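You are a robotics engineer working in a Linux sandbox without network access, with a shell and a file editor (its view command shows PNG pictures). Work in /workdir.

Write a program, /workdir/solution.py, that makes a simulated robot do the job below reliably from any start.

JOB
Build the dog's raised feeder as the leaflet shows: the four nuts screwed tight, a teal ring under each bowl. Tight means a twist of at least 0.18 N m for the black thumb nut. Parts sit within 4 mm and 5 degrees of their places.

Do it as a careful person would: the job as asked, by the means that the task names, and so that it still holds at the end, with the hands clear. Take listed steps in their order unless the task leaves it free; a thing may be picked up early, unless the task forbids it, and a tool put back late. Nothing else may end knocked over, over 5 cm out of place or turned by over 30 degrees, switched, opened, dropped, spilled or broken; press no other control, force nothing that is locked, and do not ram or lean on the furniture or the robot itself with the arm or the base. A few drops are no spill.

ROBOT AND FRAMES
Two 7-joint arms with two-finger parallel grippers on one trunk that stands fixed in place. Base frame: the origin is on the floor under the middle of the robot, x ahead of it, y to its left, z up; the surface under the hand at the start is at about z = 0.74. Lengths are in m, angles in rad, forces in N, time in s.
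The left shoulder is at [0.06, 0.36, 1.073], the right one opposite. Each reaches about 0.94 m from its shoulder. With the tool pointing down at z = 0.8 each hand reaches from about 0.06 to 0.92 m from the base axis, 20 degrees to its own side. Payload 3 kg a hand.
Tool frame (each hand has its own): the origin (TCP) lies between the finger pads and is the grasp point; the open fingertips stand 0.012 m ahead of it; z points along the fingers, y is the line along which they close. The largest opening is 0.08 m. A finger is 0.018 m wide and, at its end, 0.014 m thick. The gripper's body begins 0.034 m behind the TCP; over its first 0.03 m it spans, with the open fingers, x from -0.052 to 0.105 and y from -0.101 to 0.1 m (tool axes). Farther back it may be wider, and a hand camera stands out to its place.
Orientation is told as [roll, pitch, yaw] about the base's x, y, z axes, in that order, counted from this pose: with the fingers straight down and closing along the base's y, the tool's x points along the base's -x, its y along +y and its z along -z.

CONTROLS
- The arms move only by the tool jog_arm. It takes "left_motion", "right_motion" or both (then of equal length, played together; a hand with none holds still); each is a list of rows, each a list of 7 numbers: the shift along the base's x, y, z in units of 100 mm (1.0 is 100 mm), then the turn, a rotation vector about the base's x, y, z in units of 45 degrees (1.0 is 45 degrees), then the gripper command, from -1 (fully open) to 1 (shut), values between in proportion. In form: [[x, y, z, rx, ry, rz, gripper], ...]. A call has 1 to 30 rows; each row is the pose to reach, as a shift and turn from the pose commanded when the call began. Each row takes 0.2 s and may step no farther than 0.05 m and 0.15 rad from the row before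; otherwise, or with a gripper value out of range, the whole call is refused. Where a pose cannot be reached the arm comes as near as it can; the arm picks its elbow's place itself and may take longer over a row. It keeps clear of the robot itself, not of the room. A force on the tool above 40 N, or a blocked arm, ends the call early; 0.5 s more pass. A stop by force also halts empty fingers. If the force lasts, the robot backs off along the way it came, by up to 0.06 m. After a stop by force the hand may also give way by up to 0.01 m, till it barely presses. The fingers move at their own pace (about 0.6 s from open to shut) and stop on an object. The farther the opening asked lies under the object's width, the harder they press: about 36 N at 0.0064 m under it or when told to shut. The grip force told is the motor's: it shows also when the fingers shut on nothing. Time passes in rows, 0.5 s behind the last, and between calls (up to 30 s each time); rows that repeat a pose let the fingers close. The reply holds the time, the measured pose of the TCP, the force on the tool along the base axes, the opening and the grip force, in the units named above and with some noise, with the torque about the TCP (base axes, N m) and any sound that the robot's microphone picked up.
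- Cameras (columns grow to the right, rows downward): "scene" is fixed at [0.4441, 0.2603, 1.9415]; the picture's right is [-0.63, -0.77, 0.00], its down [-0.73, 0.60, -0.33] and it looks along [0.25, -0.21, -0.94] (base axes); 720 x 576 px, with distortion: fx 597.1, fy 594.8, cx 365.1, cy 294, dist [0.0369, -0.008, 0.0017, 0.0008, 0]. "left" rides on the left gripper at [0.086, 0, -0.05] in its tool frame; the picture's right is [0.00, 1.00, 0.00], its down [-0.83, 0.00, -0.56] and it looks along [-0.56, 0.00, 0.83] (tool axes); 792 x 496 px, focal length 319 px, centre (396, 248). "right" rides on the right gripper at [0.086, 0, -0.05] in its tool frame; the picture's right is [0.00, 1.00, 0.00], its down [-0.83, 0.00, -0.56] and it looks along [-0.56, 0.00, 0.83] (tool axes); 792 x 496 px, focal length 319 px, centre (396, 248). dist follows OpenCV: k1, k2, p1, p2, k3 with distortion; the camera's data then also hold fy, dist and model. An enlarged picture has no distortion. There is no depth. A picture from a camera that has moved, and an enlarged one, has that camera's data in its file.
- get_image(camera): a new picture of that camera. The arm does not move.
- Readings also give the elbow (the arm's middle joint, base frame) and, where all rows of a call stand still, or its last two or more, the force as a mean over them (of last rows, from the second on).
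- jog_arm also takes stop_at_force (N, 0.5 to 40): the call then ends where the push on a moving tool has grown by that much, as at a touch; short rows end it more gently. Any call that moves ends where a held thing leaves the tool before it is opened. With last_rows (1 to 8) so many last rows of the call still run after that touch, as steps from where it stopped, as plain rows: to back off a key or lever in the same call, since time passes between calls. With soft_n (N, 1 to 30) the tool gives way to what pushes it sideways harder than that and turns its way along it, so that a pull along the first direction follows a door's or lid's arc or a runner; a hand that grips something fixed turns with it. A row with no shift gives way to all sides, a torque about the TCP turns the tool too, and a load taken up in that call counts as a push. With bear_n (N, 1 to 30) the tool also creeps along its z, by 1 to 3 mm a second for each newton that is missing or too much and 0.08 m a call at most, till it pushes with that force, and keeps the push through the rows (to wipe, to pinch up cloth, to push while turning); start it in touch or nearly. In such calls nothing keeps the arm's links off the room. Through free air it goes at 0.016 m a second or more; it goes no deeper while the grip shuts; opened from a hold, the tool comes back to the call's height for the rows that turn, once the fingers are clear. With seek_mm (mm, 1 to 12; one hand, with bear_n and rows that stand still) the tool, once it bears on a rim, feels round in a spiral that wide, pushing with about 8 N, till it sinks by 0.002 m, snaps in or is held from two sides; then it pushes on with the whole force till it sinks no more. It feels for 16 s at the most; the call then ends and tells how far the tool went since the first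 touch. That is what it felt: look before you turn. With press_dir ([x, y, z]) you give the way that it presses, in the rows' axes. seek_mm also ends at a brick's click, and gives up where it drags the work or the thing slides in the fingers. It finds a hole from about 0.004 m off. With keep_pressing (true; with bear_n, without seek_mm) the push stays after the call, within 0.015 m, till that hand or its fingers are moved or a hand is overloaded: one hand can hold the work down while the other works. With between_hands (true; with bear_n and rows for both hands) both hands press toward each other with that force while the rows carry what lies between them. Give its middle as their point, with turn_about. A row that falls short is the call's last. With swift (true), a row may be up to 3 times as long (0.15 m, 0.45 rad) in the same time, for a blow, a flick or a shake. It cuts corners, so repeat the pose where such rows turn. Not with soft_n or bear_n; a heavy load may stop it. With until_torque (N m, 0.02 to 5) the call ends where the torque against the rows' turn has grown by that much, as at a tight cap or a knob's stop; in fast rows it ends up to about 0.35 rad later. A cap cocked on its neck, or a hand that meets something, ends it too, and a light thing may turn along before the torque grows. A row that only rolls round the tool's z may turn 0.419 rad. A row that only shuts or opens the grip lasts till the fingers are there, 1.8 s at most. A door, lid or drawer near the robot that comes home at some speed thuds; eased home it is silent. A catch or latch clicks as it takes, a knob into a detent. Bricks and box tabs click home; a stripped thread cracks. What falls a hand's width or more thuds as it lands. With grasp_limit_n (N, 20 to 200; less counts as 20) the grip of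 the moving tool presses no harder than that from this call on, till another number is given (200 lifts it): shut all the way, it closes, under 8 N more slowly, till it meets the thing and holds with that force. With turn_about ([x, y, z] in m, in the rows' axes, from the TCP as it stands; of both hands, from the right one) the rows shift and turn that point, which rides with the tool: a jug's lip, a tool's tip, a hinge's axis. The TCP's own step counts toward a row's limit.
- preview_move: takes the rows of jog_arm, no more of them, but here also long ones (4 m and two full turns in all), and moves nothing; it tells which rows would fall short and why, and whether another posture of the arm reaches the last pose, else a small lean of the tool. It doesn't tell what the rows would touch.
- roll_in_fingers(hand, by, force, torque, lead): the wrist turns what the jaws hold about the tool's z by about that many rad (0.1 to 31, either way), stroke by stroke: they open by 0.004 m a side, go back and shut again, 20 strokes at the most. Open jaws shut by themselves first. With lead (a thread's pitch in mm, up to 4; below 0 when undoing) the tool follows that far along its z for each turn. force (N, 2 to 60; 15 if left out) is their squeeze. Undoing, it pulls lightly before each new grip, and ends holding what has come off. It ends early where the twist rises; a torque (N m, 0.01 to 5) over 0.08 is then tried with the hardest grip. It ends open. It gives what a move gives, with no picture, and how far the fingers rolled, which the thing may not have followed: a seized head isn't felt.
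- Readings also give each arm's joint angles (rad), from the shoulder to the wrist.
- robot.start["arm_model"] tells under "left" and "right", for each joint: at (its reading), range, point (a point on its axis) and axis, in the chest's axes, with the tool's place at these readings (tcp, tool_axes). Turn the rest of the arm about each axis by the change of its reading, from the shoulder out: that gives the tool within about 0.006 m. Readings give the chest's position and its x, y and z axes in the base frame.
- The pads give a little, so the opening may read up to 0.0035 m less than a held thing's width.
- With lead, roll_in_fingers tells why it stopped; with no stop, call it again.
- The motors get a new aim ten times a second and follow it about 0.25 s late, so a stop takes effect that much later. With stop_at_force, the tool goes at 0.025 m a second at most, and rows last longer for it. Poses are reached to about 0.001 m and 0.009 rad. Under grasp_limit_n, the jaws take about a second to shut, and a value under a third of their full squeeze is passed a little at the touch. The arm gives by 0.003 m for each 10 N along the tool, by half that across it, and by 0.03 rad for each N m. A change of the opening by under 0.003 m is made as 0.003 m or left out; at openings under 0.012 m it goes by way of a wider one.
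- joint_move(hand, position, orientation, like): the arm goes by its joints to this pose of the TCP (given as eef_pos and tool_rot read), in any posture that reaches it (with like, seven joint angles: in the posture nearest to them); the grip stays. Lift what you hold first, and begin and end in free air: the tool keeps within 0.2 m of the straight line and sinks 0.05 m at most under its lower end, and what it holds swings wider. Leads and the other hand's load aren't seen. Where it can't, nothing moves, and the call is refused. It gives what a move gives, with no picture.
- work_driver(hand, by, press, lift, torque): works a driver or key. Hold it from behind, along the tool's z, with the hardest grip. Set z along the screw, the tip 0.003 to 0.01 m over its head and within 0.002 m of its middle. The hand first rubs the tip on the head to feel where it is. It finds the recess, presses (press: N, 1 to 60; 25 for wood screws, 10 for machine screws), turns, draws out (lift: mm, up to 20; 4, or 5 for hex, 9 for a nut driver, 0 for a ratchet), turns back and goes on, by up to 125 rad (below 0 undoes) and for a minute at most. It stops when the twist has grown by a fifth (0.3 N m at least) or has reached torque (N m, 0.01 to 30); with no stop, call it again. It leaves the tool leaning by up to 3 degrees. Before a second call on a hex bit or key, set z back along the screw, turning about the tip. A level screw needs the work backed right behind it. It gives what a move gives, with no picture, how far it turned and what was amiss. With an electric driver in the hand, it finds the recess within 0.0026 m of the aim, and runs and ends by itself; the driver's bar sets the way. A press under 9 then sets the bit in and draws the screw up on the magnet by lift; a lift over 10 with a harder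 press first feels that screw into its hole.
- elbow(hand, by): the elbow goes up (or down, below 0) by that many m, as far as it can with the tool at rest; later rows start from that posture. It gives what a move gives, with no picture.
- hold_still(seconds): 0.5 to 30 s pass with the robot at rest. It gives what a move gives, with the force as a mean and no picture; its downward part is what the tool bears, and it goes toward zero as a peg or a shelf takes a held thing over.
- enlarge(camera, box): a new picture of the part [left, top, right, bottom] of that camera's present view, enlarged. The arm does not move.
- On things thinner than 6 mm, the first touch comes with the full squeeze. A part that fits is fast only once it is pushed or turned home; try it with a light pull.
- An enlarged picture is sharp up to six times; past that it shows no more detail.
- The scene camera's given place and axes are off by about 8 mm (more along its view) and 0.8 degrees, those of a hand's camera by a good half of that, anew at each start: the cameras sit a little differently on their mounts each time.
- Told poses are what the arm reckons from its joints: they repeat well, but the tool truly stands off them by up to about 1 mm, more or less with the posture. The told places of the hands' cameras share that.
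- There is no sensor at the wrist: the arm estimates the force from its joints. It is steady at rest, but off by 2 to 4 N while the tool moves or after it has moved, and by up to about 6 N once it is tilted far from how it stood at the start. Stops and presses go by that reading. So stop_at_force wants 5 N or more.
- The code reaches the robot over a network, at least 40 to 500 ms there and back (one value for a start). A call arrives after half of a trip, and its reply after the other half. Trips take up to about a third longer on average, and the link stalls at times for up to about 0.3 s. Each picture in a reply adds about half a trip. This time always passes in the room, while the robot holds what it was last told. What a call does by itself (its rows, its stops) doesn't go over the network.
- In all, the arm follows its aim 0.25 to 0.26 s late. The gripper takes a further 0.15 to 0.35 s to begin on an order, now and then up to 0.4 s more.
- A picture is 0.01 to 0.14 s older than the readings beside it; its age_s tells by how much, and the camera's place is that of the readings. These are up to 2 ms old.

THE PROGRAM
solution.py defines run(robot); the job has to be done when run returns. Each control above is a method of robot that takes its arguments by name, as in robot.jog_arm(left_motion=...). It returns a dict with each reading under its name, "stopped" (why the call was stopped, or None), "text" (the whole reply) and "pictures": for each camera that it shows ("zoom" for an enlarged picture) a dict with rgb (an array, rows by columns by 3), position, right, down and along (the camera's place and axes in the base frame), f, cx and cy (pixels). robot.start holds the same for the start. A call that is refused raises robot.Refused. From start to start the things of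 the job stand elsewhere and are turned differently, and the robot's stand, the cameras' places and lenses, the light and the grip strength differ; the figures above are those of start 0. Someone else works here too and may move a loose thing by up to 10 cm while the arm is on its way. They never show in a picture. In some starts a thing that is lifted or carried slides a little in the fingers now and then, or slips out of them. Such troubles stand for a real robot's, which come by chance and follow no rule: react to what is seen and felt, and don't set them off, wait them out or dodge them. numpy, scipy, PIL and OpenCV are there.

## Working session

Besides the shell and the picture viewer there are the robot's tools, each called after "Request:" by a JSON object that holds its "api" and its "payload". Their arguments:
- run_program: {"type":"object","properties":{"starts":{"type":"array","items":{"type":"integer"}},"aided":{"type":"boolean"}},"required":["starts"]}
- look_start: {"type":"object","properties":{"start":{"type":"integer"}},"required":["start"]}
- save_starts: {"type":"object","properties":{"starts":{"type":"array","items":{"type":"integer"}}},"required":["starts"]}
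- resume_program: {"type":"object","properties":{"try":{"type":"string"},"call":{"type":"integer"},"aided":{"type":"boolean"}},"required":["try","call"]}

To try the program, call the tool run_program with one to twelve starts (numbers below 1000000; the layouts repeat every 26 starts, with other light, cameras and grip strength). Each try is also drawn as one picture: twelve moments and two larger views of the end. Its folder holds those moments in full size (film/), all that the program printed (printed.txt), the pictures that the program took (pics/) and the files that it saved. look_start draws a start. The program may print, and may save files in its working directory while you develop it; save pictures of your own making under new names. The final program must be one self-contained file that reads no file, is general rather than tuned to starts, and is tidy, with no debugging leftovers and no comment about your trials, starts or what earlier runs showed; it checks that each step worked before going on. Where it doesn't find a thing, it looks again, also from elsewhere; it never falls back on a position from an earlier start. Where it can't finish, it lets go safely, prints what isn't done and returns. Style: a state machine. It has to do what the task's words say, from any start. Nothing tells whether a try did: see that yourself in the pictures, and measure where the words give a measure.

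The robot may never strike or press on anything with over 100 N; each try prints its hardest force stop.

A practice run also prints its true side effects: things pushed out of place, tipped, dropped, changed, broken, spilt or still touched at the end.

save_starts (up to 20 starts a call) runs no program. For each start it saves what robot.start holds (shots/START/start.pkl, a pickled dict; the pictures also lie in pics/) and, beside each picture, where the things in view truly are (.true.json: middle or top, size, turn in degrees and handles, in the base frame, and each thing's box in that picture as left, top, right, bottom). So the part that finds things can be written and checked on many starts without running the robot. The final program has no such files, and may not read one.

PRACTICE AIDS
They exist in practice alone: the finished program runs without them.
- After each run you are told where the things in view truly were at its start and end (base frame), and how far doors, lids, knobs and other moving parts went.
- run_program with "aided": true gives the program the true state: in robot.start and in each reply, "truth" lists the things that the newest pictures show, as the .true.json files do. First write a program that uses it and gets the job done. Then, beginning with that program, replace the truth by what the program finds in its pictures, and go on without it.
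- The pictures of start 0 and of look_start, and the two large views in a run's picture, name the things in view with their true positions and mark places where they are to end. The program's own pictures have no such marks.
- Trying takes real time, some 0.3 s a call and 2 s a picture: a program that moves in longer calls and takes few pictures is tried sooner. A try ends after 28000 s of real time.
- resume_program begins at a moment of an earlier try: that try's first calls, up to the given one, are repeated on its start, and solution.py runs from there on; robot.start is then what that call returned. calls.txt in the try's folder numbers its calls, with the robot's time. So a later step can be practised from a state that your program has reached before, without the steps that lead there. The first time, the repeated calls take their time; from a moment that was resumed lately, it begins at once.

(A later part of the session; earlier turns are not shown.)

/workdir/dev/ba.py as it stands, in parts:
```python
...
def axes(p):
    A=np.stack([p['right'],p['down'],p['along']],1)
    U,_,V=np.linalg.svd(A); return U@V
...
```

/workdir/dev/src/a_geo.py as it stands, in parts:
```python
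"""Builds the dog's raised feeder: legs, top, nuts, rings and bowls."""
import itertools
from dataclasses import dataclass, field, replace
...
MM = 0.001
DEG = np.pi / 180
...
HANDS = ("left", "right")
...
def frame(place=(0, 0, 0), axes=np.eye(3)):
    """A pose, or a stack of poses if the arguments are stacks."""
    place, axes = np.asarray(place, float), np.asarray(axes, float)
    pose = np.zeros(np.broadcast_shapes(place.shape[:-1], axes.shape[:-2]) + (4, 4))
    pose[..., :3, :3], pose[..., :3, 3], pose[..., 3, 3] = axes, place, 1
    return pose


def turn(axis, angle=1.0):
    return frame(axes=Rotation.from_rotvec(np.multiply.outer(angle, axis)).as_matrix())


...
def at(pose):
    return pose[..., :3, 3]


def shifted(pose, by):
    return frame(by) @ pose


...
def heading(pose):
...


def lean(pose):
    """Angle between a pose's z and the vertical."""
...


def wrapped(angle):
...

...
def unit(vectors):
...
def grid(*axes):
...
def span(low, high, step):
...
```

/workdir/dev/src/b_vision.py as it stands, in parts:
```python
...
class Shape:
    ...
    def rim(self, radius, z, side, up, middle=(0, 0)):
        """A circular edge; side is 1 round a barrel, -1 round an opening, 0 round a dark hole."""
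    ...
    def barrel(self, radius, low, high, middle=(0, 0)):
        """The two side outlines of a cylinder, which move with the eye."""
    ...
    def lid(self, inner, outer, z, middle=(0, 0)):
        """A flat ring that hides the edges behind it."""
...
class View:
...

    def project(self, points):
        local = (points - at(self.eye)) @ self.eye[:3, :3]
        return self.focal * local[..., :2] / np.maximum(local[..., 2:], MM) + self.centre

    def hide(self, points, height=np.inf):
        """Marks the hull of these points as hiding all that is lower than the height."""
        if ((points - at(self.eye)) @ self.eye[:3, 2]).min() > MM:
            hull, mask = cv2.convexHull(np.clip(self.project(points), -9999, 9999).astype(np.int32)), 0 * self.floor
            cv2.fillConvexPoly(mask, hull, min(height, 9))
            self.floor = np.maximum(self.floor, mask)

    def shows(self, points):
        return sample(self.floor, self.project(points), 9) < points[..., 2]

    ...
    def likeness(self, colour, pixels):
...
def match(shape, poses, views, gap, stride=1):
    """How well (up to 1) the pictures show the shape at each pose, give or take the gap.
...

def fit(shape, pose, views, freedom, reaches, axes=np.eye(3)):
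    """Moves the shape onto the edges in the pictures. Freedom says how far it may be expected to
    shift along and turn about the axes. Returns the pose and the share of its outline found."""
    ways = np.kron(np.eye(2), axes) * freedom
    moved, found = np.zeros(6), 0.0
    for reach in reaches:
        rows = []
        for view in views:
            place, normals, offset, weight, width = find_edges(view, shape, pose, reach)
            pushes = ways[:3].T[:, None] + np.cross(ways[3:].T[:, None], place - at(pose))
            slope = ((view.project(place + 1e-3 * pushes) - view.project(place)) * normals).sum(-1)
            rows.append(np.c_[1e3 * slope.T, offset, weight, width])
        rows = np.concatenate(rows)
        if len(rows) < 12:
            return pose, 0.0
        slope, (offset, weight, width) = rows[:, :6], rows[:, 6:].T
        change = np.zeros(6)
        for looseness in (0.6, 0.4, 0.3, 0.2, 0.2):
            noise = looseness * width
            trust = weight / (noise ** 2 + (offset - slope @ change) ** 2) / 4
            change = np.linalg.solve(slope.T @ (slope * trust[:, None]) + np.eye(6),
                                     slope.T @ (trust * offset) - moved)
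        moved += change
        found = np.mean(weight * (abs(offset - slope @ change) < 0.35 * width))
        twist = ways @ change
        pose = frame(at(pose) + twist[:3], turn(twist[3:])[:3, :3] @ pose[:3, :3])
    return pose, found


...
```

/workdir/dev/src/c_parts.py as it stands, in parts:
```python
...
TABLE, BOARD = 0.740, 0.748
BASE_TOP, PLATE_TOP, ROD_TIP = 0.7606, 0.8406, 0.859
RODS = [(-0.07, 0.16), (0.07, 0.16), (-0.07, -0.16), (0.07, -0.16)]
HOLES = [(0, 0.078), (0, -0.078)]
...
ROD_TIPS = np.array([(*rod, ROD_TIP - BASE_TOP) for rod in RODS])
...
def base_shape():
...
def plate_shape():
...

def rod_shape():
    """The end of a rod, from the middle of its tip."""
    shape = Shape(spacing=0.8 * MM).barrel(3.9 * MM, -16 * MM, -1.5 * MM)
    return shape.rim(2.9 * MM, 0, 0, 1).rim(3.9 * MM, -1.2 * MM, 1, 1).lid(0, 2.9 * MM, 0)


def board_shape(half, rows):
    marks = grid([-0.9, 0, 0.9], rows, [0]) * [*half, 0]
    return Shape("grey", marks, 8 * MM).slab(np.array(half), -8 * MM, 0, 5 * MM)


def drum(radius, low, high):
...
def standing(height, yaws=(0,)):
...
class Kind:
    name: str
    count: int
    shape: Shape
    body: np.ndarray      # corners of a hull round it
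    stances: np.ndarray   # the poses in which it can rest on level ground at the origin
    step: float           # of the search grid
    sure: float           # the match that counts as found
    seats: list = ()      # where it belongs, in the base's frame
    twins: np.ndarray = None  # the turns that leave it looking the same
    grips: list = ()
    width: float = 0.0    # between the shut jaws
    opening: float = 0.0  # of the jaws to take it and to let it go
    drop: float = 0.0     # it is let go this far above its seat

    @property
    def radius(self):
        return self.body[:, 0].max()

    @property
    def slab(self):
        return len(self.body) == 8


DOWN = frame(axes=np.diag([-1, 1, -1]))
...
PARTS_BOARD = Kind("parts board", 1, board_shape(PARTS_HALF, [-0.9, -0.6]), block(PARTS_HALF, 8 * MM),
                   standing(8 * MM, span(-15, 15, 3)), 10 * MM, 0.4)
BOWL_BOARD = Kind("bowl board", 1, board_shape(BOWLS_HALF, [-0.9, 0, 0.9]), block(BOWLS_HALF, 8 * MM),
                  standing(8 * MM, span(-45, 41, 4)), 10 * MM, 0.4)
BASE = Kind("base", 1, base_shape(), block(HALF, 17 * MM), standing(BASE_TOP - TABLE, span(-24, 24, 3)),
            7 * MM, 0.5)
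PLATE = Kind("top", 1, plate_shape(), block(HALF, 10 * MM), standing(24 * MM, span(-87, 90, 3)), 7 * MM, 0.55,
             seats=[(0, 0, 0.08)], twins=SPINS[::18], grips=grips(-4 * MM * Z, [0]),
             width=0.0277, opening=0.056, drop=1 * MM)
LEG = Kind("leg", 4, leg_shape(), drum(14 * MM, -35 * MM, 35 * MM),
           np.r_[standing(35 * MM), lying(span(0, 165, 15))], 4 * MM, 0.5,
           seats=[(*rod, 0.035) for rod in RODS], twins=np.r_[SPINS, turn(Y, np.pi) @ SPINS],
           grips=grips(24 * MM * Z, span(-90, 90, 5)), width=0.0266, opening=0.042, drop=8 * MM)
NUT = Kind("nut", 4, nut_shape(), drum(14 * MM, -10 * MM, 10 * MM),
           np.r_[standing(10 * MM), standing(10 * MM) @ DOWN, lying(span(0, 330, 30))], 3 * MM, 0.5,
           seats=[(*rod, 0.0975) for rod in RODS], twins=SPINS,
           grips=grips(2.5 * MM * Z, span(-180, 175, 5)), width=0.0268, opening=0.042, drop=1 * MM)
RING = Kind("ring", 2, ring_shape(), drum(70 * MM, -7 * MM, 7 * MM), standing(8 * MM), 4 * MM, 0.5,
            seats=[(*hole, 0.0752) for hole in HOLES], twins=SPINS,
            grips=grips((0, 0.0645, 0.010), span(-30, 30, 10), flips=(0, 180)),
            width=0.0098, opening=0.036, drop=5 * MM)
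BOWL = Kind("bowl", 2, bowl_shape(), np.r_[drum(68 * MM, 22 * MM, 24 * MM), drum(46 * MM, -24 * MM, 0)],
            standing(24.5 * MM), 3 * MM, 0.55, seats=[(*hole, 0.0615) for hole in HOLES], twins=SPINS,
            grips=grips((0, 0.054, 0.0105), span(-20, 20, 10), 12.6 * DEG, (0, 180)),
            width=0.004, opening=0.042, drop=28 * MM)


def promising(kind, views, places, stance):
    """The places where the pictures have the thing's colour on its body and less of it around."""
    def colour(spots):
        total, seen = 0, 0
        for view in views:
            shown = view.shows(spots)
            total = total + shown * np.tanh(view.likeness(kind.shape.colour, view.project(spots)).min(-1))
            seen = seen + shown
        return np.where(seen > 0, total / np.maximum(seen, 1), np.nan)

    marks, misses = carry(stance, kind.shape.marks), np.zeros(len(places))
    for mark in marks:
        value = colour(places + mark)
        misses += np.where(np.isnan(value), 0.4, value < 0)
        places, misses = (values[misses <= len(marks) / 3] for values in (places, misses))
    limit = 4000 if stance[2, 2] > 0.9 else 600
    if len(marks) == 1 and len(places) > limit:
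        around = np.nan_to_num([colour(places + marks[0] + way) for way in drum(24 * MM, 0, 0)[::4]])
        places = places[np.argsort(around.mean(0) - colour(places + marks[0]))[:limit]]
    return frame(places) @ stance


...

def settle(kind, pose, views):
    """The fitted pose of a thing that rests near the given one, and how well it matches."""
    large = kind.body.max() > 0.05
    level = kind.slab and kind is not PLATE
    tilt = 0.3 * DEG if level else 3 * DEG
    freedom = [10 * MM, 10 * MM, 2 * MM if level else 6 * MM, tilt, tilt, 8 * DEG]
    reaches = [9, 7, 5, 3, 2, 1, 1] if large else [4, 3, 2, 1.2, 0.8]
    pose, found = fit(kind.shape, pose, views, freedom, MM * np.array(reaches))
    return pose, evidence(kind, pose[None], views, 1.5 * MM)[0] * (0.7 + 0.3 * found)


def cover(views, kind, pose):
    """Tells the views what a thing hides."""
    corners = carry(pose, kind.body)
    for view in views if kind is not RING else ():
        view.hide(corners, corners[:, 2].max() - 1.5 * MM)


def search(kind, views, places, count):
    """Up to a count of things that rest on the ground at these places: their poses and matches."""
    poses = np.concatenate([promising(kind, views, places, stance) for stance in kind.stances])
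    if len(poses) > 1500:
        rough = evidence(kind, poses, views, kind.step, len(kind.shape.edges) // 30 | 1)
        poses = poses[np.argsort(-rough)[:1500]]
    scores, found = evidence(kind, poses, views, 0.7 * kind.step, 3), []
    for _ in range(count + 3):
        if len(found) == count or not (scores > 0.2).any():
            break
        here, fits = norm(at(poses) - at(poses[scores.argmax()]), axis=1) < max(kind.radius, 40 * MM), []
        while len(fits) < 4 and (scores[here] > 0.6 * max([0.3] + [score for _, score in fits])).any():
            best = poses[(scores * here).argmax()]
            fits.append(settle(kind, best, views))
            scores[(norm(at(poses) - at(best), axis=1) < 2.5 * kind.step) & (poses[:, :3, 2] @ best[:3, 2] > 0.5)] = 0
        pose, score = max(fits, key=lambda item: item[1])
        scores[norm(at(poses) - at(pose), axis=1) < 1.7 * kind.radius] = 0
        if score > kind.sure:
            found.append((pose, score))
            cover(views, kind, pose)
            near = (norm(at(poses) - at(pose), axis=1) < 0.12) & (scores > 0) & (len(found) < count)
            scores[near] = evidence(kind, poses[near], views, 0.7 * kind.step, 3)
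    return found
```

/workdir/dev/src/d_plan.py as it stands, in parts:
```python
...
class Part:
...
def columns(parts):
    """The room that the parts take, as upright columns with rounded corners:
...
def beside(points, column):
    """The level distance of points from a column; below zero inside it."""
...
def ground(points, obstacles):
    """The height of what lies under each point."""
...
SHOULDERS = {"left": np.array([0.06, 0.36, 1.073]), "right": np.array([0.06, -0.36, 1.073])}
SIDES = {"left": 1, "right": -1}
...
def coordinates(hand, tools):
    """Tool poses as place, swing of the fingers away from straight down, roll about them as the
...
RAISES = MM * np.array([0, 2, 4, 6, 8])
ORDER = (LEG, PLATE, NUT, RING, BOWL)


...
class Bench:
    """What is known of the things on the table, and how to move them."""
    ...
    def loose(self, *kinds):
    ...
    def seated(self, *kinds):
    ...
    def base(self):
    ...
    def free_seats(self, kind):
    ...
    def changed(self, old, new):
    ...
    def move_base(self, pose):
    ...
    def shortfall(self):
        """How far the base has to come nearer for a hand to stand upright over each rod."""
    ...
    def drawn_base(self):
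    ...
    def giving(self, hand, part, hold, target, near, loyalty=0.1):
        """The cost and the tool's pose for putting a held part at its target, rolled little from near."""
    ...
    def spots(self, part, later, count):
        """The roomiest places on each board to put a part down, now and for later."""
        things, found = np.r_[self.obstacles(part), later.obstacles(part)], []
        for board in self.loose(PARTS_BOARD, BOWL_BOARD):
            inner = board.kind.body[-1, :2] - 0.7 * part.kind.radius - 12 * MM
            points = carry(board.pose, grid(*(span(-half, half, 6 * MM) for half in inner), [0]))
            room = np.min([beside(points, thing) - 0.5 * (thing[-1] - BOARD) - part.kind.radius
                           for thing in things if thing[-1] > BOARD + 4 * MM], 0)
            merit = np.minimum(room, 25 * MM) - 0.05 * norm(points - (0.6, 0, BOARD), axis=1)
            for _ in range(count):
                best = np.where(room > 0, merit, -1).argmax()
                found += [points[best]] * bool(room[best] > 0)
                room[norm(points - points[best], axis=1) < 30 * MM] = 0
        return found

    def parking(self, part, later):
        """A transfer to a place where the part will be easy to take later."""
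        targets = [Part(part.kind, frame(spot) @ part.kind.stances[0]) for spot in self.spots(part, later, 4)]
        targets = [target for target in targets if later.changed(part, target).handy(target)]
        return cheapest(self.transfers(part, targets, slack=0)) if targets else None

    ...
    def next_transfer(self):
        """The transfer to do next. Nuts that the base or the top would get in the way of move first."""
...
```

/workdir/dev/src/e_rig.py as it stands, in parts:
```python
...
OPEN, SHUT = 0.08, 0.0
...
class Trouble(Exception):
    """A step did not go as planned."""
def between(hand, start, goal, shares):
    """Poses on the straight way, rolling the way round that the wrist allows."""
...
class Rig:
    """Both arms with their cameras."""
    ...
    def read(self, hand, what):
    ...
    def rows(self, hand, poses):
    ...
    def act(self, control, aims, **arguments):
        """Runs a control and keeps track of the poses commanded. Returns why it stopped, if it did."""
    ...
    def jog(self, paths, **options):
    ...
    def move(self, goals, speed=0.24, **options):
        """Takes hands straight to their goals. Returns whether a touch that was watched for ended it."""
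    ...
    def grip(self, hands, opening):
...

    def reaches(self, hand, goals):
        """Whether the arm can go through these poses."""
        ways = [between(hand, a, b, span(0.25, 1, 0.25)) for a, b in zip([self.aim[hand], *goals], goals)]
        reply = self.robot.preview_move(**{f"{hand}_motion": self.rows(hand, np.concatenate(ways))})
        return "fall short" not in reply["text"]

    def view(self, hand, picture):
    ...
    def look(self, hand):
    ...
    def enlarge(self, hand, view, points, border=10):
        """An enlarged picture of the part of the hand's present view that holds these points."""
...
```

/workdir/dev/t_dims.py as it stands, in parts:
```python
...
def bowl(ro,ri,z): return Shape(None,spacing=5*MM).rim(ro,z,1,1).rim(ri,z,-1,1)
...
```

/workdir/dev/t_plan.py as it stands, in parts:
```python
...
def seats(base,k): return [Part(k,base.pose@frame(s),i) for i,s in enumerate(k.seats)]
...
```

```bash
cd /workdir/dev; export OMP_NUM_THREADS=1 OPENBLAS_NUM_THREADS=1; sed -i 's/self.spots(part, later, 4)/self.spots(part, later, 8)/; s/norm(points - (0.6, 0, BOARD), axis=1)/abs(points[:, 0] - 0.68)/' src/d_plan.py; timeout 570 python t_seq.py
```

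```text
0 15s/3s RnP:2/0 Ll0:2/0 Rl3:3/15 LnP:3/10 Ll1:3/20 DRAW38 Ll2:4/30 Lt0:1/0 Ln0:2/0 Ln1:2/5 Rn3:2/5 Ln2:2/0 Rr1:3/0 Lr0:3/0 Rb1:2/13 Rb0:3/13
1 17s/3s LnP:2/0 Ll2:2/5 Ll0:3/5 Ll1:2/5 LnP:3/10 DRAW38 Ll3:3/25 Lt0:1/0 Ln0:2/0 Ln2:2/0 Ln1:2/5 Rn3:2/5 Rr1:3/0 Lr0:3/10 Rb1:2/13 Rb0:3/13
2 15s/3s Rl2:2/0 Ll0:2/0 Rl3:2/10 Ll1:3/20 DRAW20 Lt0:1/0 Ln0:2/0 Ln1:2/0 Rn3:4/20 Ln2:3/25 Rr1:3/0 Rr0:3/10 Rb1:2/13 Rb0:3/13
3 23s/4s Ll2:2/0 Ll0:2/0 LnP:2/0 Ll1:3/20 LnP:4/10 DRAW59 Ll3:4/35 LnP:10/40 Lt0:1/0 Rn2:2/0 Ln1:2/10 Ln0:2/0 Ln3:4/20 Lr0:3/10 Rr1:3/0 Rb1:2/13 Rb0:3/13
4 20s/4s LnP:2/0 Ll0:2/0 LnP:2/0 LnP:2/0 Ll2:2/5 Ll1:3/15 DRAW38 Ll3:4/35 Lt0:1/0 Ln0:2/0 Ln2:2/0 Ln1:2/0 Rn3:2/5 Rr1:3/0 Lr0:3/10 Rb1:2/13 Rb0:3/13
5 23s/5s Ll0:2/0 Rl2:2/0 RnP:2/0 Ll1:3/20 LnP:3/10 LnP:3/10 DRAW59 Ll3:8/40 Lt0:1/0 Ln1:2/0 Ln2:2/0 Rn3:2/5 Ln0:2/0 Rr1:3/0 Lr0:3/0 Rb1:2/13 Rb0:3/13
6 16s/3s LnP:2/0 Ll0:2/0 Rl2:2/0 Rl3:2/15 Ll1:3/20 DRAW38 LnP:9/40 Lt0:1/0 Ln0:2/0 Ln1:2/0 Ln2:2/0 Rn3:5/30 Rr1:3/0 Lr0:3/10 Rb1:3/13 Rb0:3/13
7 22s/4s Ll0:2/0 RnP:2/0 Ll2:2/5 Rl3:2/15 Ll1:3/20 LnP:7/15 DRAW38 Lt0:1/0 Ln1:2/0 Rn2:2/0 Ln0:2/0 Rn3:3/25 Lr0:3/10 Rr1:3/0 Rb1:2/13 Rb0:3/13
8 19s/4s RnP:2/0 LnP:2/5 Ll0:2/0 Ll2:3/5 Ll1:2/5 DRAW38 Ll3:3/25 LnP:9/30 Lt0:1/0 Rn2:2/0 Ln0:2/0 Ln1:3/25 Rn3:3/25 Rr1:3/0 Lr0:3/10 Rb1:3/13 Rb0:3/13
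9 13s/3s RnP:2/0 Ll0:2/0 Ll2:3/5 Rl3:3/15 Ll1:3/20 DRAW38 Lt0:1/0 Ln0:2/0 Rn2:2/0 Rn3:2/10 Ln1:3/10 Rr1:3/0 Lr0:3/10 Rb1:3/13 Rb0:3/13
10 13s/3s RnP:2/5 Ll0:2/5 Rl3:3/20 Ll1:3/20 Ll2:4/30 DRAW38 Lt0:1/0 Rn2:2/0 Ln1:2/0 Ln0:2/0 Rn3:3/20 Rr1:3/0 Lr0:3/10 Rb1:2/13 Rb0:3/13
11 23s/5s RnP:2/0 LnP:2/0 Ll0:2/0 Ll2:3/5 Ll1:3/20 DRAW38 Ll3:8/45 Lt0:1/0 Rn2:2/0 Ln0:2/0 Ln1:3/20 Rn3:6/45 Rr1:3/0 Lr0:3/10 Rb1:2/13 Rb0:3/13
12 25s/5s RnP:2/0 RnP:2/5 Ll0:2/0 Ll2:2/0 LnP:2/0 Ll1:2/5 Ll3:3/20 DRAW59 LnP:11/45 Lt0:1/0 Rn2:2/5 Ln0:2/0 Ln1:2/0 Ln3:3/15 Lr0:3/0 Rr1:3/10 Rb1:2/13 Rb0:4/16
13 10s/2s Ll2:2/5 Ll0:2/0 Rl3:3/15 Ll1:3/20 DRAW38 Lt0:1/0 Ln1:2/0 Ln2:2/0 Ln0:2/10 Rn3:4/25 Rr1:3/0 Lr0:3/10 Rb1:2/13 Rb0:3/13
14 10s/2s RnP:2/5 Ll0:2/0 Ll2:2/10 Rl3:3/30 DRAW88 Ll1:5/40 Lt0:1/0 Rn3:2/5 Ln0:3/0 Ln2:2/0 Ln1:3/15 Rr1:3/0 Lr0:3/10 Rb1:3/13 Rb0:3/13
15 8s/1s Ll0:2/0 Rl3:2/15 Ll1:3/20 Ll2:4/30 DRAW38 Lt0:1/0 Ln1:2/0 Ln2:2/0 Ln0:2/0 Rn3:3/25 Rr1:3/0 Lr0:3/10 Rb1:2/13 Rb0:3/13
16 22s/4s RnP:2/0 Ll0:2/0 LnP:2/0 Ll2:2/0 LnP:2/5 Ll1:3/20 DRAW59 Ll3:5/35 Lt0:1/0 Rn2:2/0 Ln0:2/0 Ln1:2/0 Rn3:4/25 Lr0:3/0 Rr1:3/0 Rb1:2/13 Rb0:3/13
17 14s/2s LnP:2/0 Ll0:2/0 Ll2:2/5 Ll1:3/20 DRAW38 Ll3:8/45 Lt0:1/0 Ln0:2/0 Ln1:2/5 Rn2:3/10 Rn3:3/25 Rr1:3/0 Lr0:3/10 Rb1:2/13 Rb0:3/13
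18 16s/3s LnP:2/0 LnP:2/0 Ll0:2/0 Ll1:2/5 Ll2:3/20 DRAW20 Ll3:5/40 Lt0:1/0 Ln0:2/0 Ln1:2/0 Rn2:3/10 Rn3:3/15 Rr1:3/0 Rr0:3/10 Rb1:2/13 Rb0:3/13
19 18s/3s Ll0:2/0 Rl3:2/15 Ll2:3/15 DRAW38 Ll1:4/30 Lt0:1/0 Ln1:2/0 Ln0:2/0 Rn3:4/30 Rn2:6/45 Rr1:3/0 Lr0:3/10 Rb1:2/13 Rb0:3/13
20 16s/3s LnP:2/0 Ll0:2/0 Ll1:3/20 DRAW59 Ll3:5/35 LnP:6/35 LlP:23/15 Ll2:13/60 Lt0:1/0 Ln0:2/0 Ln2:2/0 Ln1:2/5 Ln3:3/15 Lr0:3/0 Rr1:3/0 Rb1:2/13 Rb0:4/16
21 19s/4s RnP:2/5 Ll2:2/0 Ll0:2/5 LnP:2/5 Ll1:3/20 Rl3:4/30 DRAW38 Lt0:1/0 Rn2:2/5 Ln0:2/0 Ln1:2/0 Rn3:4/30 Rr1:3/0 Rr0:3/10 Rb1:2/13 Rb0:3/13
22 16s/4s LnP:2/0 Ll0:2/0 Ll2:2/5 LnP:2/0 Ll1:4/25 DRAW38 Ll3:4/30 Lt0:1/0 Ln1:2/0 Ln2:2/0 Ln0:2/0 Rn3:5/30 Rr1:3/0 Lr0:3/10 Rb1:2/13 Rb0:3/13
23 11s/2s Ll0:2/0 Ll2:2/0 LnP:2/0 Ll1:2/10 Ll3:3/25 DRAW59 Lt0:1/0 Ln2:2/0 Ln1:2/0 Ln0:2/0 Ln3:2/5 Lr0:3/0 Rr1:3/0 Rb1:2/13 Rb0:4/16
24 15s/3s LnP:2/0 RnP:2/5 Ll0:2/0 Ll2:2/10 Ll1:3/20 DRAW38 Ll3:7/45 Lt0:1/0 Ln2:2/0 Ln1:2/0 Ln0:2/0 Rn3:2/5 Lr0:3/10 Rr1:3/0 Rb1:2/13 Rb0:3/13
25 18s/4s LnP:2/0 RnP:2/5 Ll0:2/0 Ll2:2/10 Rl3:2/15 DRAW38 Ll1:4/30 LnP:4/25 Lt0:1/0 Ln2:2/0 Ln0:2/0 Rn3:2/5 Ln1:3/15 Lr0:3/10 Rr1:3/0 Rb1:2/13 Rb0:3/13
```

```bash
cd /workdir/dev && python - <<'E'
p='src/b_vision.py'; s=open(p).read()
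a=s.index('    def hide(self'); b=s.index('    def shows(self')
s=s[:a]+'''    def hide(self, points, height=np.inf, windows=()):
        """Marks the hull of these points, but for its windows, as hiding all below the height."""
        if ((points - at(self.eye)) @ self.eye[:3, 2]).min() > MM:
            mask = 0 * self.floor
            for loop, value in [(points, min(height, 9))] + [(window, 0) for window in windows]:
                hull = cv2.convexHull(np.clip(self.project(loop), -30000, 30000).astype(np.int32))
                cv2.fillConvexPoly(mask, hull, value)
            self.floor = np.maximum(self.floor, mask)

'''+s[b:]
s=s.replace('''def fit(shape, pose, views, freedom, reaches, axes=np.eye(3)):
    """Moves the shape onto the edges in the pictures. Freedom says how far it may be expected to
    shift along and turn about the axes. Returns the pose and the share of its outline found."""
    ways = np.kron(np.eye(2), axes) * freedom
''','''def fit(shape, pose, views, freedom, reaches, pivot=None):
    """Moves the shape onto the edges in the pictures. Freedom says how far it may be expected to
    shift along and turn about the pivot's axes. Returns the pose and the share of its outline found."""
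    pivot = frame(at(pose)) if pivot is None else pivot
    ways = np.kron(np.eye(2), pivot[:3, :3]) * freedom
''').replace("place - at(pose))\n            slope","place - at(pivot))\n            slope")
s=s.replace('''        pose = frame(at(pose) + twist[:3], turn(twist[3:])[:3, :3] @ pose[:3, :3])
''','''        step = frame(at(pivot) + twist[:3]) @ turn(twist[3:]) @ frame(-at(pivot))
        pose, pivot = step @ pose, step @ pivot
''')
open(p,'w').write(s)

p='src/c_parts.py'; s=open(p).read()
a=s.index('def rod_shape'); b=s.index('def board_shape')
s=s[:a]+'''def with_rods(shape, tip):
    """Adds the ends of the four rods, their tips at this height."""
    shape.spacing = 0.8 * MM
    for rod in RODS:
        shape.barrel(3.9 * MM, tip - 16 * MM, tip - 1.5 * MM, rod).lid(0, 2.9 * MM, tip, rod)
        shape.rim(2.9 * MM, tip, 0, 1, rod).rim(3.9 * MM, tip - 1.2 * MM, 1, 1, rod)
    return shape


'''+s[b:]
s=s.replace('''    seats: list = ()      # where''','''    windows: list = ()    # drums that one can see through
    seats: list = ()      # where''')
s=s.replace('''standing(24 * MM, span(-87, 90, 3)), 7 * MM, 0.55,
''','''standing(24 * MM, span(-87, 90, 3)), 7 * MM, 0.55,
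             windows=[drum(63 * MM, -10 * MM, 0) + (*hole, 0) for hole in HOLES],
''')
s=s.replace('''standing(8 * MM), 4 * MM, 0.5,
''','''standing(8 * MM), 4 * MM, 0.5,
            windows=[drum(58 * MM, -7 * MM, 7 * MM)],
''')
s=s.replace('''            width=0.004, opening=0.042, drop=28 * MM)
''','''            width=0.004, opening=0.042, drop=28 * MM)
ORDER = (LEG, PLATE, NUT, RING, BOWL)
WITH_RODS = {BASE: with_rods(base_shape(), ROD_TIP - BASE_TOP), PLATE: with_rods(plate_shape(), ROD_TIP - PLATE_TOP)}
''')
a=s.index('def promising'); b=s.index('    marks, misses = carry')
s=s[:a]+'''def colour_at(kind, views, spots):
    """Above zero where the pictures have the thing's colour; NaN where none shows the spot."""
    total, seen = 0, 0
    for view in views:
        shown = view.shows(spots)
        total = total + shown * np.tanh(view.likeness(kind.shape.colour, view.project(spots)).min(-1))
        seen = seen + shown
    return np.where(seen > 0, total / np.maximum(seen, 1), np.nan)


def promising(kind, views, places, stance):
    """The places where the pictures have the thing's colour on its body and less of it around."""
    colour = functools.partial(colour_at, kind, views)
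'''+s[b:]
s=s.replace('''    for view in views if kind is not RING else ():
        view.hide(corners, corners[:, 2].max() - 1.5 * MM)
''','''    for view, face in itertools.product(views, (0, 1) if kind.windows else (0,)):
        view.hide(corners, corners[:, 2].max() - 1.2 * MM, [carry(pose, window[face::2]) for window in kind.windows])
''')
s=s.replace('''    poses = np.concatenate([promising(kind, views, places, stance) for stance in kind.stances])
''','''    poses = np.concatenate([promising(kind, views, places, stance) for stance in kind.stances])
''')
s+='''

def find_hold(kind, hold, views):
    """Where a part truly sits in the fingers, near where it is thought to; None if it is not seen."""
    tool, small = views[0].tool, kind in (LEG, NUT)
    slides = grid(span(-9, 9, 3) * MM, [0], span(-6, 12, 3) * MM, span(-24, 24, 6) * DEG)
    poses = tool @ frame(slides[:, :3]) @ turn(Y, slides[:, 3]) @ hold
    scores = match(kind.shape, poses, views, 2 * MM, 3) - 3 * norm(slides * [1, 1, 1, 0.05], axis=1)
    freedom = [3 * MM, MM, 3 * MM, (0.7 if small else 3) * DEG, 4 * DEG, (0.7 if small else 2) * DEG]
    fits = [fit(kind.shape, pose, views, freedom, MM * np.array([3, 2, 1.2, 0.8, 0.5]), tool)
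            for pose in (tool @ hold, poses[scores.argmax()])]
    pose, found = fits[bool(fits[1][1] > fits[0][1] + 0.05)]
    return inv(tool) @ pose if found > 0.35 else None


def find_seated(kind, seat, views):
    """The pose of a part if the pictures show it in this seat, else None."""
    sunk = 3.5 * MM * (kind is NUT)
    freedom = [3 * MM, 3 * MM, 4 * MM, 3 * DEG, 3 * DEG, 1 * DEG]
    pose, _ = fit(kind.shape, shifted(seat, -sunk * Z), views, freedom, MM * np.array([4, 3, 2, 1.2, 0.8]))
    off = at(pose) - at(seat) + sunk * Z
    placed = norm(off[:2]) < 4 * MM and abs(off[2]) < 3.5 * MM + sunk and lean(pose) < (4 if kind.radius > 0.05 else 12) * DEG
    coloured = kind is not BOWL or not (colour_at(kind, views, carry(pose, kind.shape.marks)) < 0).sum() > 1
    return pose if placed and coloured and match(kind.shape, pose[None], views, 1.5 * MM)[0] > 0.45 else None
'''
open(p,'w').write(s)
p='src/d_plan.py'; s=open(p).read()
s=s.replace("ORDER = (LEG, PLATE, NUT, RING, BOWL)\n","")
open(p,'w').write(s)
p='src/a_geo.py'; s=open(p).read()
s=s.replace('import itertools','import functools\nimport itertools')
open(p,'w').write(s)
E
cat > src/d_scan.py <<'E'


# ---------------------------------------------------------------- taking stock

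AREA = (0.53, 1.0), (-0.58, 0.66)


def levelled(kind, pose, floor):
    """The pose made to rest squarely on the floor, as far as it nearly does."""
    stance = kind.stances[abs(lean(kind.stances) - lean(pose)).argmin()]
    error, place = lean(stance) - lean(pose), at(pose).copy()
    if abs(error) > (10 if kind in (LEG, NUT) else 1.2) * DEG:
        return pose
    if abs(floor + at(stance)[2] - place[2]) < 4 * MM:
        place[2] = floor + at(stance)[2]
    return frame(place) @ turn(unit(np.cross(Z, pose[:3, 2])), error) @ frame(axes=pose[:3, :3])


def floors(kind, bench, points):
    """The height of the ground that a thing of this kind would rest on at each point."""
    if kind.slab:
        return np.full(len(points), BOARD if kind is PLATE else TABLE)
    level = ground(points, columns([part for part in bench.parts if part.kind.slab]))
    return level if kind in (LEG, NUT) else np.maximum(level, BOARD)


def find_loose(kind, bench, views, memories):
    """Adds to the bench the loose things of a kind: first where they were, then anywhere."""
    def missing():
        return kind.count - len(bench.loose(kind) + bench.seated(kind))

    def add(pose):
        bench.parts.append(Part(kind, levelled(kind, pose, floors(kind, bench, at(pose)[None])[0])))

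    for memory in memories:
        pose, score = settle(kind, memory.pose, views)
        if missing() and score > kind.sure + 0.05:
            add(pose)
            cover(views, kind, pose)
    if missing():
        places = grid(*(span(*limits, kind.step) for limits in AREA), [0])
        places[:, 2] = floors(kind, bench, places)
        if kind is PLATE:
            places = np.r_[places, places - 13 * MM * Z]
        solid = (BASE, PARTS_BOARD) if kind.slab else (BOWL, LEG, NUT)
        for column in columns(bench.loose(*solid) + bench.seated(*solid)):
            places = places[beside(places, column) > 10 * MM]
        for pose, _ in search(kind, views, places, missing()):
            add(pose)


def find_frame(known, views):
    """A bench with the base, and with the top and the legs under it if the top is on."""
    bench, legs = Bench([], known.spoiled), known.seated(LEG)
    if len(legs) == LEG.count:
        seat = frame(PLATE.seats[0])
        tops = [settle(PLATE, known.base.pose @ seat, views)]
        if tops[0][1] < PLATE.sure and known.seated(PLATE):
            places = grid(*(span(*limits, PLATE.step) for limits in AREA), [PLATE_TOP - 24 * MM])
            tops = search(PLATE, views, places, 1)
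        for pose, score in tops:
            if score > PLATE.sure and abs(at(pose)[2] - PLATE_TOP) < 4 * MM and lean(pose) < 2 * DEG:
                yaw = heading(known.base.pose) + wrapped(2 * (heading(pose) - heading(known.base.pose))) / 2
                bench.parts = [Part(BASE, frame((*at(pose)[:2], BASE_TOP)) @ turn(Z, yaw))]
                bench.parts += bench.free_seats(LEG) + bench.free_seats(PLATE)
                cover(views, PLATE, pose)
                return bench
    find_loose(BASE, bench, views, known.loose(BASE))
    return bench


def recognise(known, views):
    """A new bench from the pictures, helped by what was known before."""
    bench = find_frame(known, views)
    if not bench.parts:
        return known.changed(None, None) if False else bench
    for kind in (BOWL, RING, NUT) if bench.seated(PLATE) else (LEG,):
        for seat in bench.free_seats(kind):
            was = next((part for part in known.seated(kind) if part.seat == seat.seat), None)
            hidden = kind is RING and was and any(bowl.seat == seat.seat for bowl in bench.seated(BOWL))
            if hidden or find_seated(kind, seat.pose, views) is not None:
                bench.parts.append(replace(seat, tight=bool(was and was.tight)))
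                cover(views, kind, seat.pose)
    for kind in (PLATE, BOWL, RING, PARTS_BOARD, BOWL_BOARD, LEG, NUT):
        find_loose(kind, bench, views, known.loose(kind))
    return bench
E
sed -i 's/return known.changed(None, None) if False else bench/return bench/' src/d_scan.py
cat > src/f_job.py <<'E'


# ---------------------------------------------------------------- the job

CRUISE = 0.96
TIGHT = 0.4  # N m, as the wrist reckons it
PATIENCE = 14


def station(x, y, z, tilt=0, yaw=0):
    return frame((x, y, z)) @ turn(Z, yaw * DEG) @ turn(Y, -tilt * DEG) @ DOWN


REST = {"left": station(0.45, 0.48, 1.08), "right": station(0.45, -0.48, 1.08)}
# Where the left and the right hand look from: at first, then from nearer, then from the sides.
TOURS = [[(station(0.56, 0.25, 1.05), station(0.56, -0.25, 1.05)),
          (station(0.68, 0.15, 1.06, -10), station(0.68, -0.42, 1.06, -10)),
          (station(0.68, 0.45, 1.06, -10), station(0.68, -0.12, 1.06, -10)),
          (station(0.80, 0.30, 1.00, 8), station(0.78, -0.25, 1.00, 8))],
         [(station(x, y, 0.98, tilt), station(x, y - 0.55, 0.98, tilt))
          for x, tilt in ((0.62, -15), (0.74, 0)) for y in (0.08, 0.28, 0.48)],
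         [(station(x, 0.4, 0.98, 0, -90), station(x, -0.3, 0.98, 0, 90)) for x in (0.6, 0.8)]]


class State(Enum):
    CALIBRATE = auto()
    SURVEY = auto()
    DECIDE = auto()
    DRAW_NEAR = auto()
    FETCH = auto()
    CARRY = auto()
    LOWER = auto()
    RELEASE = auto()
    TIGHTEN = auto()
    RECOVER = auto()
    FINISH = auto()


def above(pose, height=CRUISE):
    return shifted(pose, (height - at(pose)[2]) * Z)


class Job:
    """The state machine: each state is a method that returns the next state."""

    def __init__(self, robot):
        self.rig, self.bench = Rig(robot), Bench()
        self.plan, self.carrying = None, False
        self.troubles, self.surveyed = 0, False

    def run(self):
        state = State.CALIBRATE
        while state:
            try:
                state = getattr(self, state.name.lower())()
            except (Trouble, self.rig.robot.Refused) as trouble:
                print(f"{state.name.lower()}: {trouble}")
                self.troubles += 1
                if state is State.FINISH or self.troubles > PATIENCE + 2:
                    break
                state = State.RECOVER
        for item in self.undone():
            print("Not done:", item)

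    def undone(self):
        """What is still to do, in words."""
        counts = [(kind.count - len(self.bench.seated(kind)), f"{kind.name}(s) not in place") for kind in ORDER]
        counts.append((sum(not nut.tight for nut in self.bench.seated(NUT)), "nut(s) not tight"))
        return [f"{count} {what}" for count, what in counts if count]

    # ------------------------------------------------------------ moving and looking

    def rise(self, hands, speed=0.2):
        goals = {hand: above(self.rig.aim[hand]) for hand in hands if at(self.rig.aim[hand])[2] < CRUISE - 5 * MM}
        if goals:
            self.rig.move(goals, speed)

    def travel(self, hand, goal, speed=0.24):
        """Takes a hand over everything to a pose, the other hand out of its way."""
        self.rise(HANDS)
        other = HANDS[hand == "left"]
        if norm(at(self.rig.aim[other]) - at(REST[other])) > 0.02:
            self.rig.move({other: REST[other]})
        self.rig.move({hand: above(goal, max(at(goal)[2], CRUISE))}, speed)
        if at(goal)[2] < CRUISE:
            self.rig.move({hand: goal}, 0.15)

    def feel(self, goals, speed=0.025, force=9):
        """Lowers hands till they arrive or touch something. Returns how far from its goal the worst is."""
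        self.rig.move(goals, speed, stop_at_force=force)
        return max(norm(at(self.rig.tool(hand)) - at(goal)) for hand, goal in goals.items())

    def views(self, hand, *details):
        """A picture, and an enlarged one of each set of points."""
        view = self.rig.look(hand)
        return [view] + [self.rig.view(hand, self.rig.enlarge(hand, view, points)) for points in details]

    def cover_all(self, views, *but):
        for part in self.bench.parts:
            if part not in but:
                cover(views, part.kind, part.pose)

    def track_part(self, hand, part):
        """Fits a loose part anew from close by. Returns how it has moved."""
        kind, old = part.kind, part.pose
        views = self.views(hand, *[carry(old, 1.5 * kind.body)] * (kind in (LEG, NUT)))
        self.cover_all(views, part)
        pose, score = settle(kind, old, views, firm=True)
        if score < kind.sure - 0.1:
            raise Trouble(f"the {kind.name} is not where it was")
        part.pose = levelled(kind, pose, floors(kind, self.bench, at(pose)[None])[0])
        return part.pose @ inv(old)

    def track_frame(self, views, *but):
        """Fits the base, or the top if it is on, anew. Returns how it has moved."""
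        old, slab = self.bench.base.pose, (self.bench.seated(PLATE) or [self.bench.base])[0]
        self.cover_all(views, slab, *but)
        freedom = [5 * MM, 5 * MM, 0.5 * MM, 0.1 * DEG, 0.1 * DEG, 1.5 * DEG]
        pose, found = fit(slab.kind.shape, slab.pose, views[:1], freedom, MM * np.array([7, 5, 3, 2]))
        pose, found = fit(WITH_RODS[slab.kind], pose, views, freedom, MM * np.array([2.5, 1.5, 1, 0.6]))
        if found < 0.3:
            raise Trouble(f"the {slab.kind.name} is not where it was")
        self.bench.move_base(frame((*at(pose)[:2], BASE_TOP)) @ turn(Z, heading(pose)))
        return self.bench.base.pose @ inv(old)

    def rod_ends(self, seats):
        return [tip + drum(14 * MM, -20 * MM, 8 * MM) for tip in carry(self.bench.base.pose, ROD_TIPS[seats])]

    # ------------------------------------------------------------ states

    def calibrate(self):
        for hand in HANDS:
            for pose in (station(0.6, SIDES[hand] * 0.25, 1.0), station(0.7, SIDES[hand] * 0.3, 1.0), None):
                if self.rig.calibrate(hand) > 0.6 or pose is None:
                    break
                self.rig.move({hand: pose})
        return State.SURVEY

    def survey(self):
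        """Finds every part; where one is missing, looks again from elsewhere."""
        pictures = []
        for tour in TOURS:
            for poses in tour:
                self.rig.move(dict(zip(HANDS, poses)))
                pictures += [self.rig.look(hand) for hand in HANDS]
            bench = recognise(self.bench, [picture.copy() for picture in pictures])
            missing = [kind.name for kind in (BASE, *ORDER) if len(bench.loose(kind) + bench.seated(kind)) < kind.count]
            if not missing:
                self.bench, self.surveyed = bench, True
                return State.DECIDE
        print("Not found:", ", ".join(missing))
        return State.FINISH

    def decide(self):
        self.plan = None
        if not self.undone():
            return State.FINISH if self.surveyed else State.SURVEY
        surveyed, self.surveyed = self.surveyed, False
        if not all(nut.tight for nut in self.bench.seated(NUT)):
            return State.TIGHTEN
        self.plan = self.bench.next_transfer()
        if self.plan:
            return State.FETCH
        if self.bench.shortfall():
            return State.DRAW_NEAR
        if not surveyed:
            return State.SURVEY
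        print("The next part is out of the hands' reach.")
        return State.FINISH

    def draw_near(self):
        """Both hands draw the base toward the robot by its near rods."""
        def holds():
            tips = carry(self.bench.base.pose, ROD_TIPS[[0, 2]])
            return {hand: station(x, y, z - 10 * MM) for hand, (x, y, z) in zip(HANDS, tips)}

        self.rise(HANDS)
        self.rig.grip(HANDS, LEG.opening)
        self.rig.move({hand: above(pose) for hand, pose in holds().items()})
        self.track_frame([self.rig.look(hand) for hand in HANDS])
        self.rig.move({hand: shifted(pose, 0.03 * Z) for hand, pose in holds().items()}, 0.15)
        if self.feel(holds()) > 4 * MM:
            raise Trouble("something is in the fingers' way")
        self.rig.grip(HANDS, SHUT)
        if any(abs(self.rig.read(hand, "width") - 7 * MM) > 4 * MM for hand in HANDS):
            raise Trouble("a hand missed its rod")
        drawn = self.bench.drawn_base().pose
        self.rig.move({hand: drawn @ inv(self.bench.base.pose) @ self.rig.aim[hand] for hand in HANDS}, 0.02)
        self.bench.move_base(drawn)
        self.rig.grip(HANDS, LEG.opening)
        self.rise(HANDS)
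        self.track_frame([self.rig.look(hand) for hand in HANDS])
        return State.DECIDE

    def fetch(self):
        """Looks at the part from close by, takes it and lifts it."""
        plan, rig = self.plan, self.rig
        hand, kind = plan.hand, plan.part.kind
        rig.jaws[hand] = kind.opening
        self.travel(hand, shifted(plan.pick, (0.13 if kind is PLATE else 0.06) * Z))
        moved = self.track_part(hand, plan.part)
        plan.pick = moved @ plan.pick
        rig.move({hand: shifted(plan.pick, 0.04 * Z)}, 0.1)
        if self.feel({hand: plan.pick}) > 3 * MM:
            self.bench.spoiled.append(plan.pick)
            raise Trouble(f"the hand did not get to the {kind.name}")
        rig.grip([hand], SHUT)
        if not max(kind.width - 4 * MM, 1.5 * MM) < rig.read(hand, "width") < kind.width + 4 * MM:
            self.bench.spoiled.append(plan.pick)
            raise Trouble(f"the fingers missed the {kind.name}")
        self.carrying = True
        self.rise([hand], 0.12)
        return State.CARRY

    def carry(self):
        """Brings the part over its target, and measures both there."""
        plan = self.plan
        hand, kind, target = plan.hand, plan.part.kind, plan.target
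        speed = 0.24 if kind in (LEG, NUT) else 0.15
        self.travel(hand, self.hover(ROD_TIP + 0.03), speed)
        details = [carry(self.rig.tool(hand) @ plan.hold, 1.3 * kind.body)] * (kind in (LEG, NUT))
        if target.seat is not None and kind in (LEG, NUT, PLATE):
            details += self.rod_ends([1, 3] if kind is PLATE else [target.seat])
        views = self.views(hand, *details)
        hold = find_hold(kind, plan.hold, views)
        plan.hold = plan.hold if hold is None else hold
        cover(views, kind, views[0].tool @ plan.hold)
        if target.seat is not None:
            target.pose = self.track_frame(views, plan.part) @ target.pose
        cost, plan.put = self.bench.giving(hand, plan.part, plan.hold, target, plan.put, loyalty=2)
        if np.isinf(cost):
            raise Trouble(f"the {kind.name} sits too badly in the fingers")
        return State.LOWER

    def hover(self, height):
        """The tool's pose over the target with the held part's lowest point at this height."""
        plan = self.plan
        lowest = carry(plan.put @ plan.hold, plan.part.kind.body)[:, 2].min()
        return shifted(plan.put, (height - lowest) * Z)

    def lower(self):
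        """Lowers the part to its target; onto rods, it feels for them if it meets their tips."""
        plan, rig = self.plan, self.rig
        hand, kind, put = plan.hand, plan.part.kind, plan.put
        rig.move({hand: self.hover(ROD_TIP + 0.02)}, 0.1)
        if plan.target.seat is not None and kind in (LEG, NUT, PLATE):
            rig.move({hand: self.hover(ROD_TIP + 4 * MM)}, 0.05)
            entered = self.hover(ROD_TIP - 7 * MM)
            if self.feel({hand: entered}, 0.007, 7) > 3 * MM:
                rig.jog({hand: [rig.aim[hand]] * 3}, bear_n=9, seek_mm=4, press_dir=[0, 0, -1])
            if at(rig.tool(hand))[2] > at(entered)[2] + 2 * MM:
                return self.missed()
            put = above(rig.aim[hand], min(at(put)[2], at(rig.aim[hand])[2]))
        else:
            rig.move({hand: shifted(put, min(0.025, at(rig.aim[hand])[2] - at(put)[2]) * Z)}, 0.1)
        if self.feel({hand: put}, 0.02, 12) > (40 if kind is LEG and plan.target.seat is not None else 4) * MM:
            return self.missed()
        return State.RELEASE

    def missed(self):
        self.plan.misses += 1
        if self.plan.misses == 3:
            self.bench.spoiled.append(self.plan.put)
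            raise Trouble(f"the {self.plan.part.kind.name} does not go into its place")
        self.rise([self.plan.hand], 0.05)
        return State.CARRY

    def release(self):
        """Lets the part go, draws back, and checks that it sits where it should."""
        plan = self.plan
        hand, kind, target = plan.hand, plan.part.kind, plan.target
        self.carrying = False
        self.rig.grip([hand], kind.opening)
        self.bench = self.bench.changed(plan.part, target)
        self.rise([hand], 0.15)
        if target.seat is None:
            self.track_part(hand, target)
        else:
            views = self.views(hand, *[carry(target.pose, 1.5 * kind.body)] * (kind in (LEG, NUT)))
            self.track_frame([view.copy() for view in views[:1]])
            self.cover_all(views, target)
            if find_seated(kind, target.pose, views) is None:
                raise Trouble(f"the {kind.name} does not sit in its place")
        return State.DECIDE

    def tighten(self):
        """Screws a nut down with an upright hand, till the twist is reached."""
        nut, rig = next(nut for nut in self.bench.seated(NUT) if not nut.tight), self.rig
        hand = min(HANDS, key=lambda hand: norm(at(nut.pose) - SHOULDERS[hand]))
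        bearing = coordinates(hand, nut.pose)[3]
        rig.jaws[hand] = NUT.opening
        self.travel(hand, station(*at(nut.pose)[:2], 0.92, 0, bearing / DEG))
        views = self.views(hand, carry(nut.pose, 1.5 * NUT.body))
        self.track_frame([views[0].copy()])
        pose = find_seated(NUT, nut.pose, views)
        if pose is None:
            raise Trouble("the nut is not on its rod")
        grasp = station(*at(nut.pose)[:2], np.clip(at(pose)[2], 0.851, 0.858) + 6 * MM, 0, bearing / DEG)
        rig.move({hand: shifted(grasp, 0.025 * Z)}, 0.1)
        if self.feel({hand: grasp}) > 3 * MM:
            raise Trouble("the hand did not get to the nut")
        twisted = rig.screw(hand, TIGHT)
        rig.grip([hand], NUT.opening)
        self.rise([hand])
        rig.unwind(hand, station(*at(nut.pose)[:2], CRUISE + 0.02, 0, bearing / DEG))
        rig.move({hand: shifted(grasp, 0.06 * Z)}, 0.15)
        views = self.views(hand, carry(nut.pose, 1.5 * NUT.body))
        self.track_frame([views[0].copy()])
        pose = find_seated(NUT, nut.pose, views)
        if not twisted or pose is None or at(pose)[2] > 0.8545:
            raise Trouble("the nut is not tight")
        nut.tight = True
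        return State.DECIDE

    def recover(self):
        """Sets down what is still held where it came from, and frees both hands."""
        rig, plan = self.rig, self.plan
        carrying, self.carrying = self.carrying, False
        if carrying and rig.read(plan.hand, "width") > 1.5 * MM:
            self.travel(plan.hand, shifted(plan.pick, 0.05 * Z), 0.12)
            self.feel({plan.hand: shifted(plan.pick, 2 * MM * Z)})
        rig.jaws = {hand: max(opening, LEG.opening) for hand, opening in rig.jaws.items()}
        rig.jog({hand: [rig.aim[hand]] for hand in HANDS})
        self.rise(HANDS, 0.1)
        return State.SURVEY if self.troubles < PATIENCE else State.FINISH

    def finish(self):
        self.rise(HANDS)
        self.rig.move(REST)


def run(robot):
    Job(robot).run()
E
python - <<'E'
p='/workdir/dev/src/e_rig.py'; s=open(p).read()
s=s.replace('''    def reaches(self, hand, goals):
        """Whether the arm can go through these poses."""
        ways = [between(hand, a, b, span(0.25, 1, 0.25)) for a, b in zip([self.aim[hand], *goals], goals)]
        reply = self.robot.preview_move(**{f"{hand}_motion": self.rows(hand, np.concatenate(ways))})
        return "fall short" not in reply["text"]
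''','''    def screw(self, hand, torque):
        """Turns the nut between the fingers down its thread. Returns whether the twist was reached."""
        for _ in range(5):
            self.now = self.robot.roll_in_fingers(hand=hand, by=31, force=15, torque=torque, lead=1.25)
            self.aim[hand], self.jaws[hand] = self.tool(hand), NUT.opening
            if self.now["stopped"]:
                return "rose to the torque" in self.now["stopped"]
        return False

    def unwind(self, hand, goal):
        """Goes to an upright pose nearby, and back to the arm's posture at the start."""
        self.act("joint_move", {hand: goal}, hand=hand, position=at(goal).tolist(),
                 orientation=[0, 0, float(heading(goal @ DOWN))], like=list(self.robot.start[f"{hand}_joint angles"]))
''')
open(p,'w').write(s)
p='/workdir/dev/src/b_vision.py'; s=open(p).read()
s=s.replace('''    def project(self, points):''','''    def copy(self):
        return copy.copy(self)

    def project(self, points):''')
open(p,'w').write(s)
p='/workdir/dev/src/a_geo.py'; s=open(p).read()
s=s.replace('import functools','import copy\nimport functools')
open(p,'w').write(s)
p='/workdir/dev/src/c_parts.py'; s=open(p).read()
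s=s.replace('''def settle(kind, pose, views):
    """The fitted pose of a thing that rests near the given one, and how well it matches."""
    large = kind.body.max() > 0.05
    level = kind.slab and kind is not PLATE
    tilt = 0.3 * DEG if level else 3 * DEG
    freedom = [10 * MM, 10 * MM, 2 * MM if level else 6 * MM, tilt, tilt, 8 * DEG]
''','''def settle(kind, pose, views, firm=False):
    """The fitted pose of a thing that rests near the given one, and how well it matches.
    Firm says that its height and lean are known well."""
    large = kind.body.max() > 0.05
    level = firm or kind.slab and kind is not PLATE
    tilt = 0.3 * DEG if level else 3 * DEG
    freedom = [10 * MM, 10 * MM, (0.5 if firm else 2 if level else 6) * MM, tilt, tilt, 8 * DEG]
''')
open(p,'w').write(s)
E
ls src; grep -n "stopped" /workdir/runs/008_start1/printed.txt | sed -n 3,4p | cut -c1-200
```

```text
a_geo.py
b_vision.py
c_parts.py
d_plan.py
d_scan.py
e_rig.py
f_job.py
16:     | stopped in row 3 (left hand): it sank and bears again, or is held from two sides; the commanded pose is now the measured one
33:     | stopped: the twist at the wrist rose to the torque asked for
```

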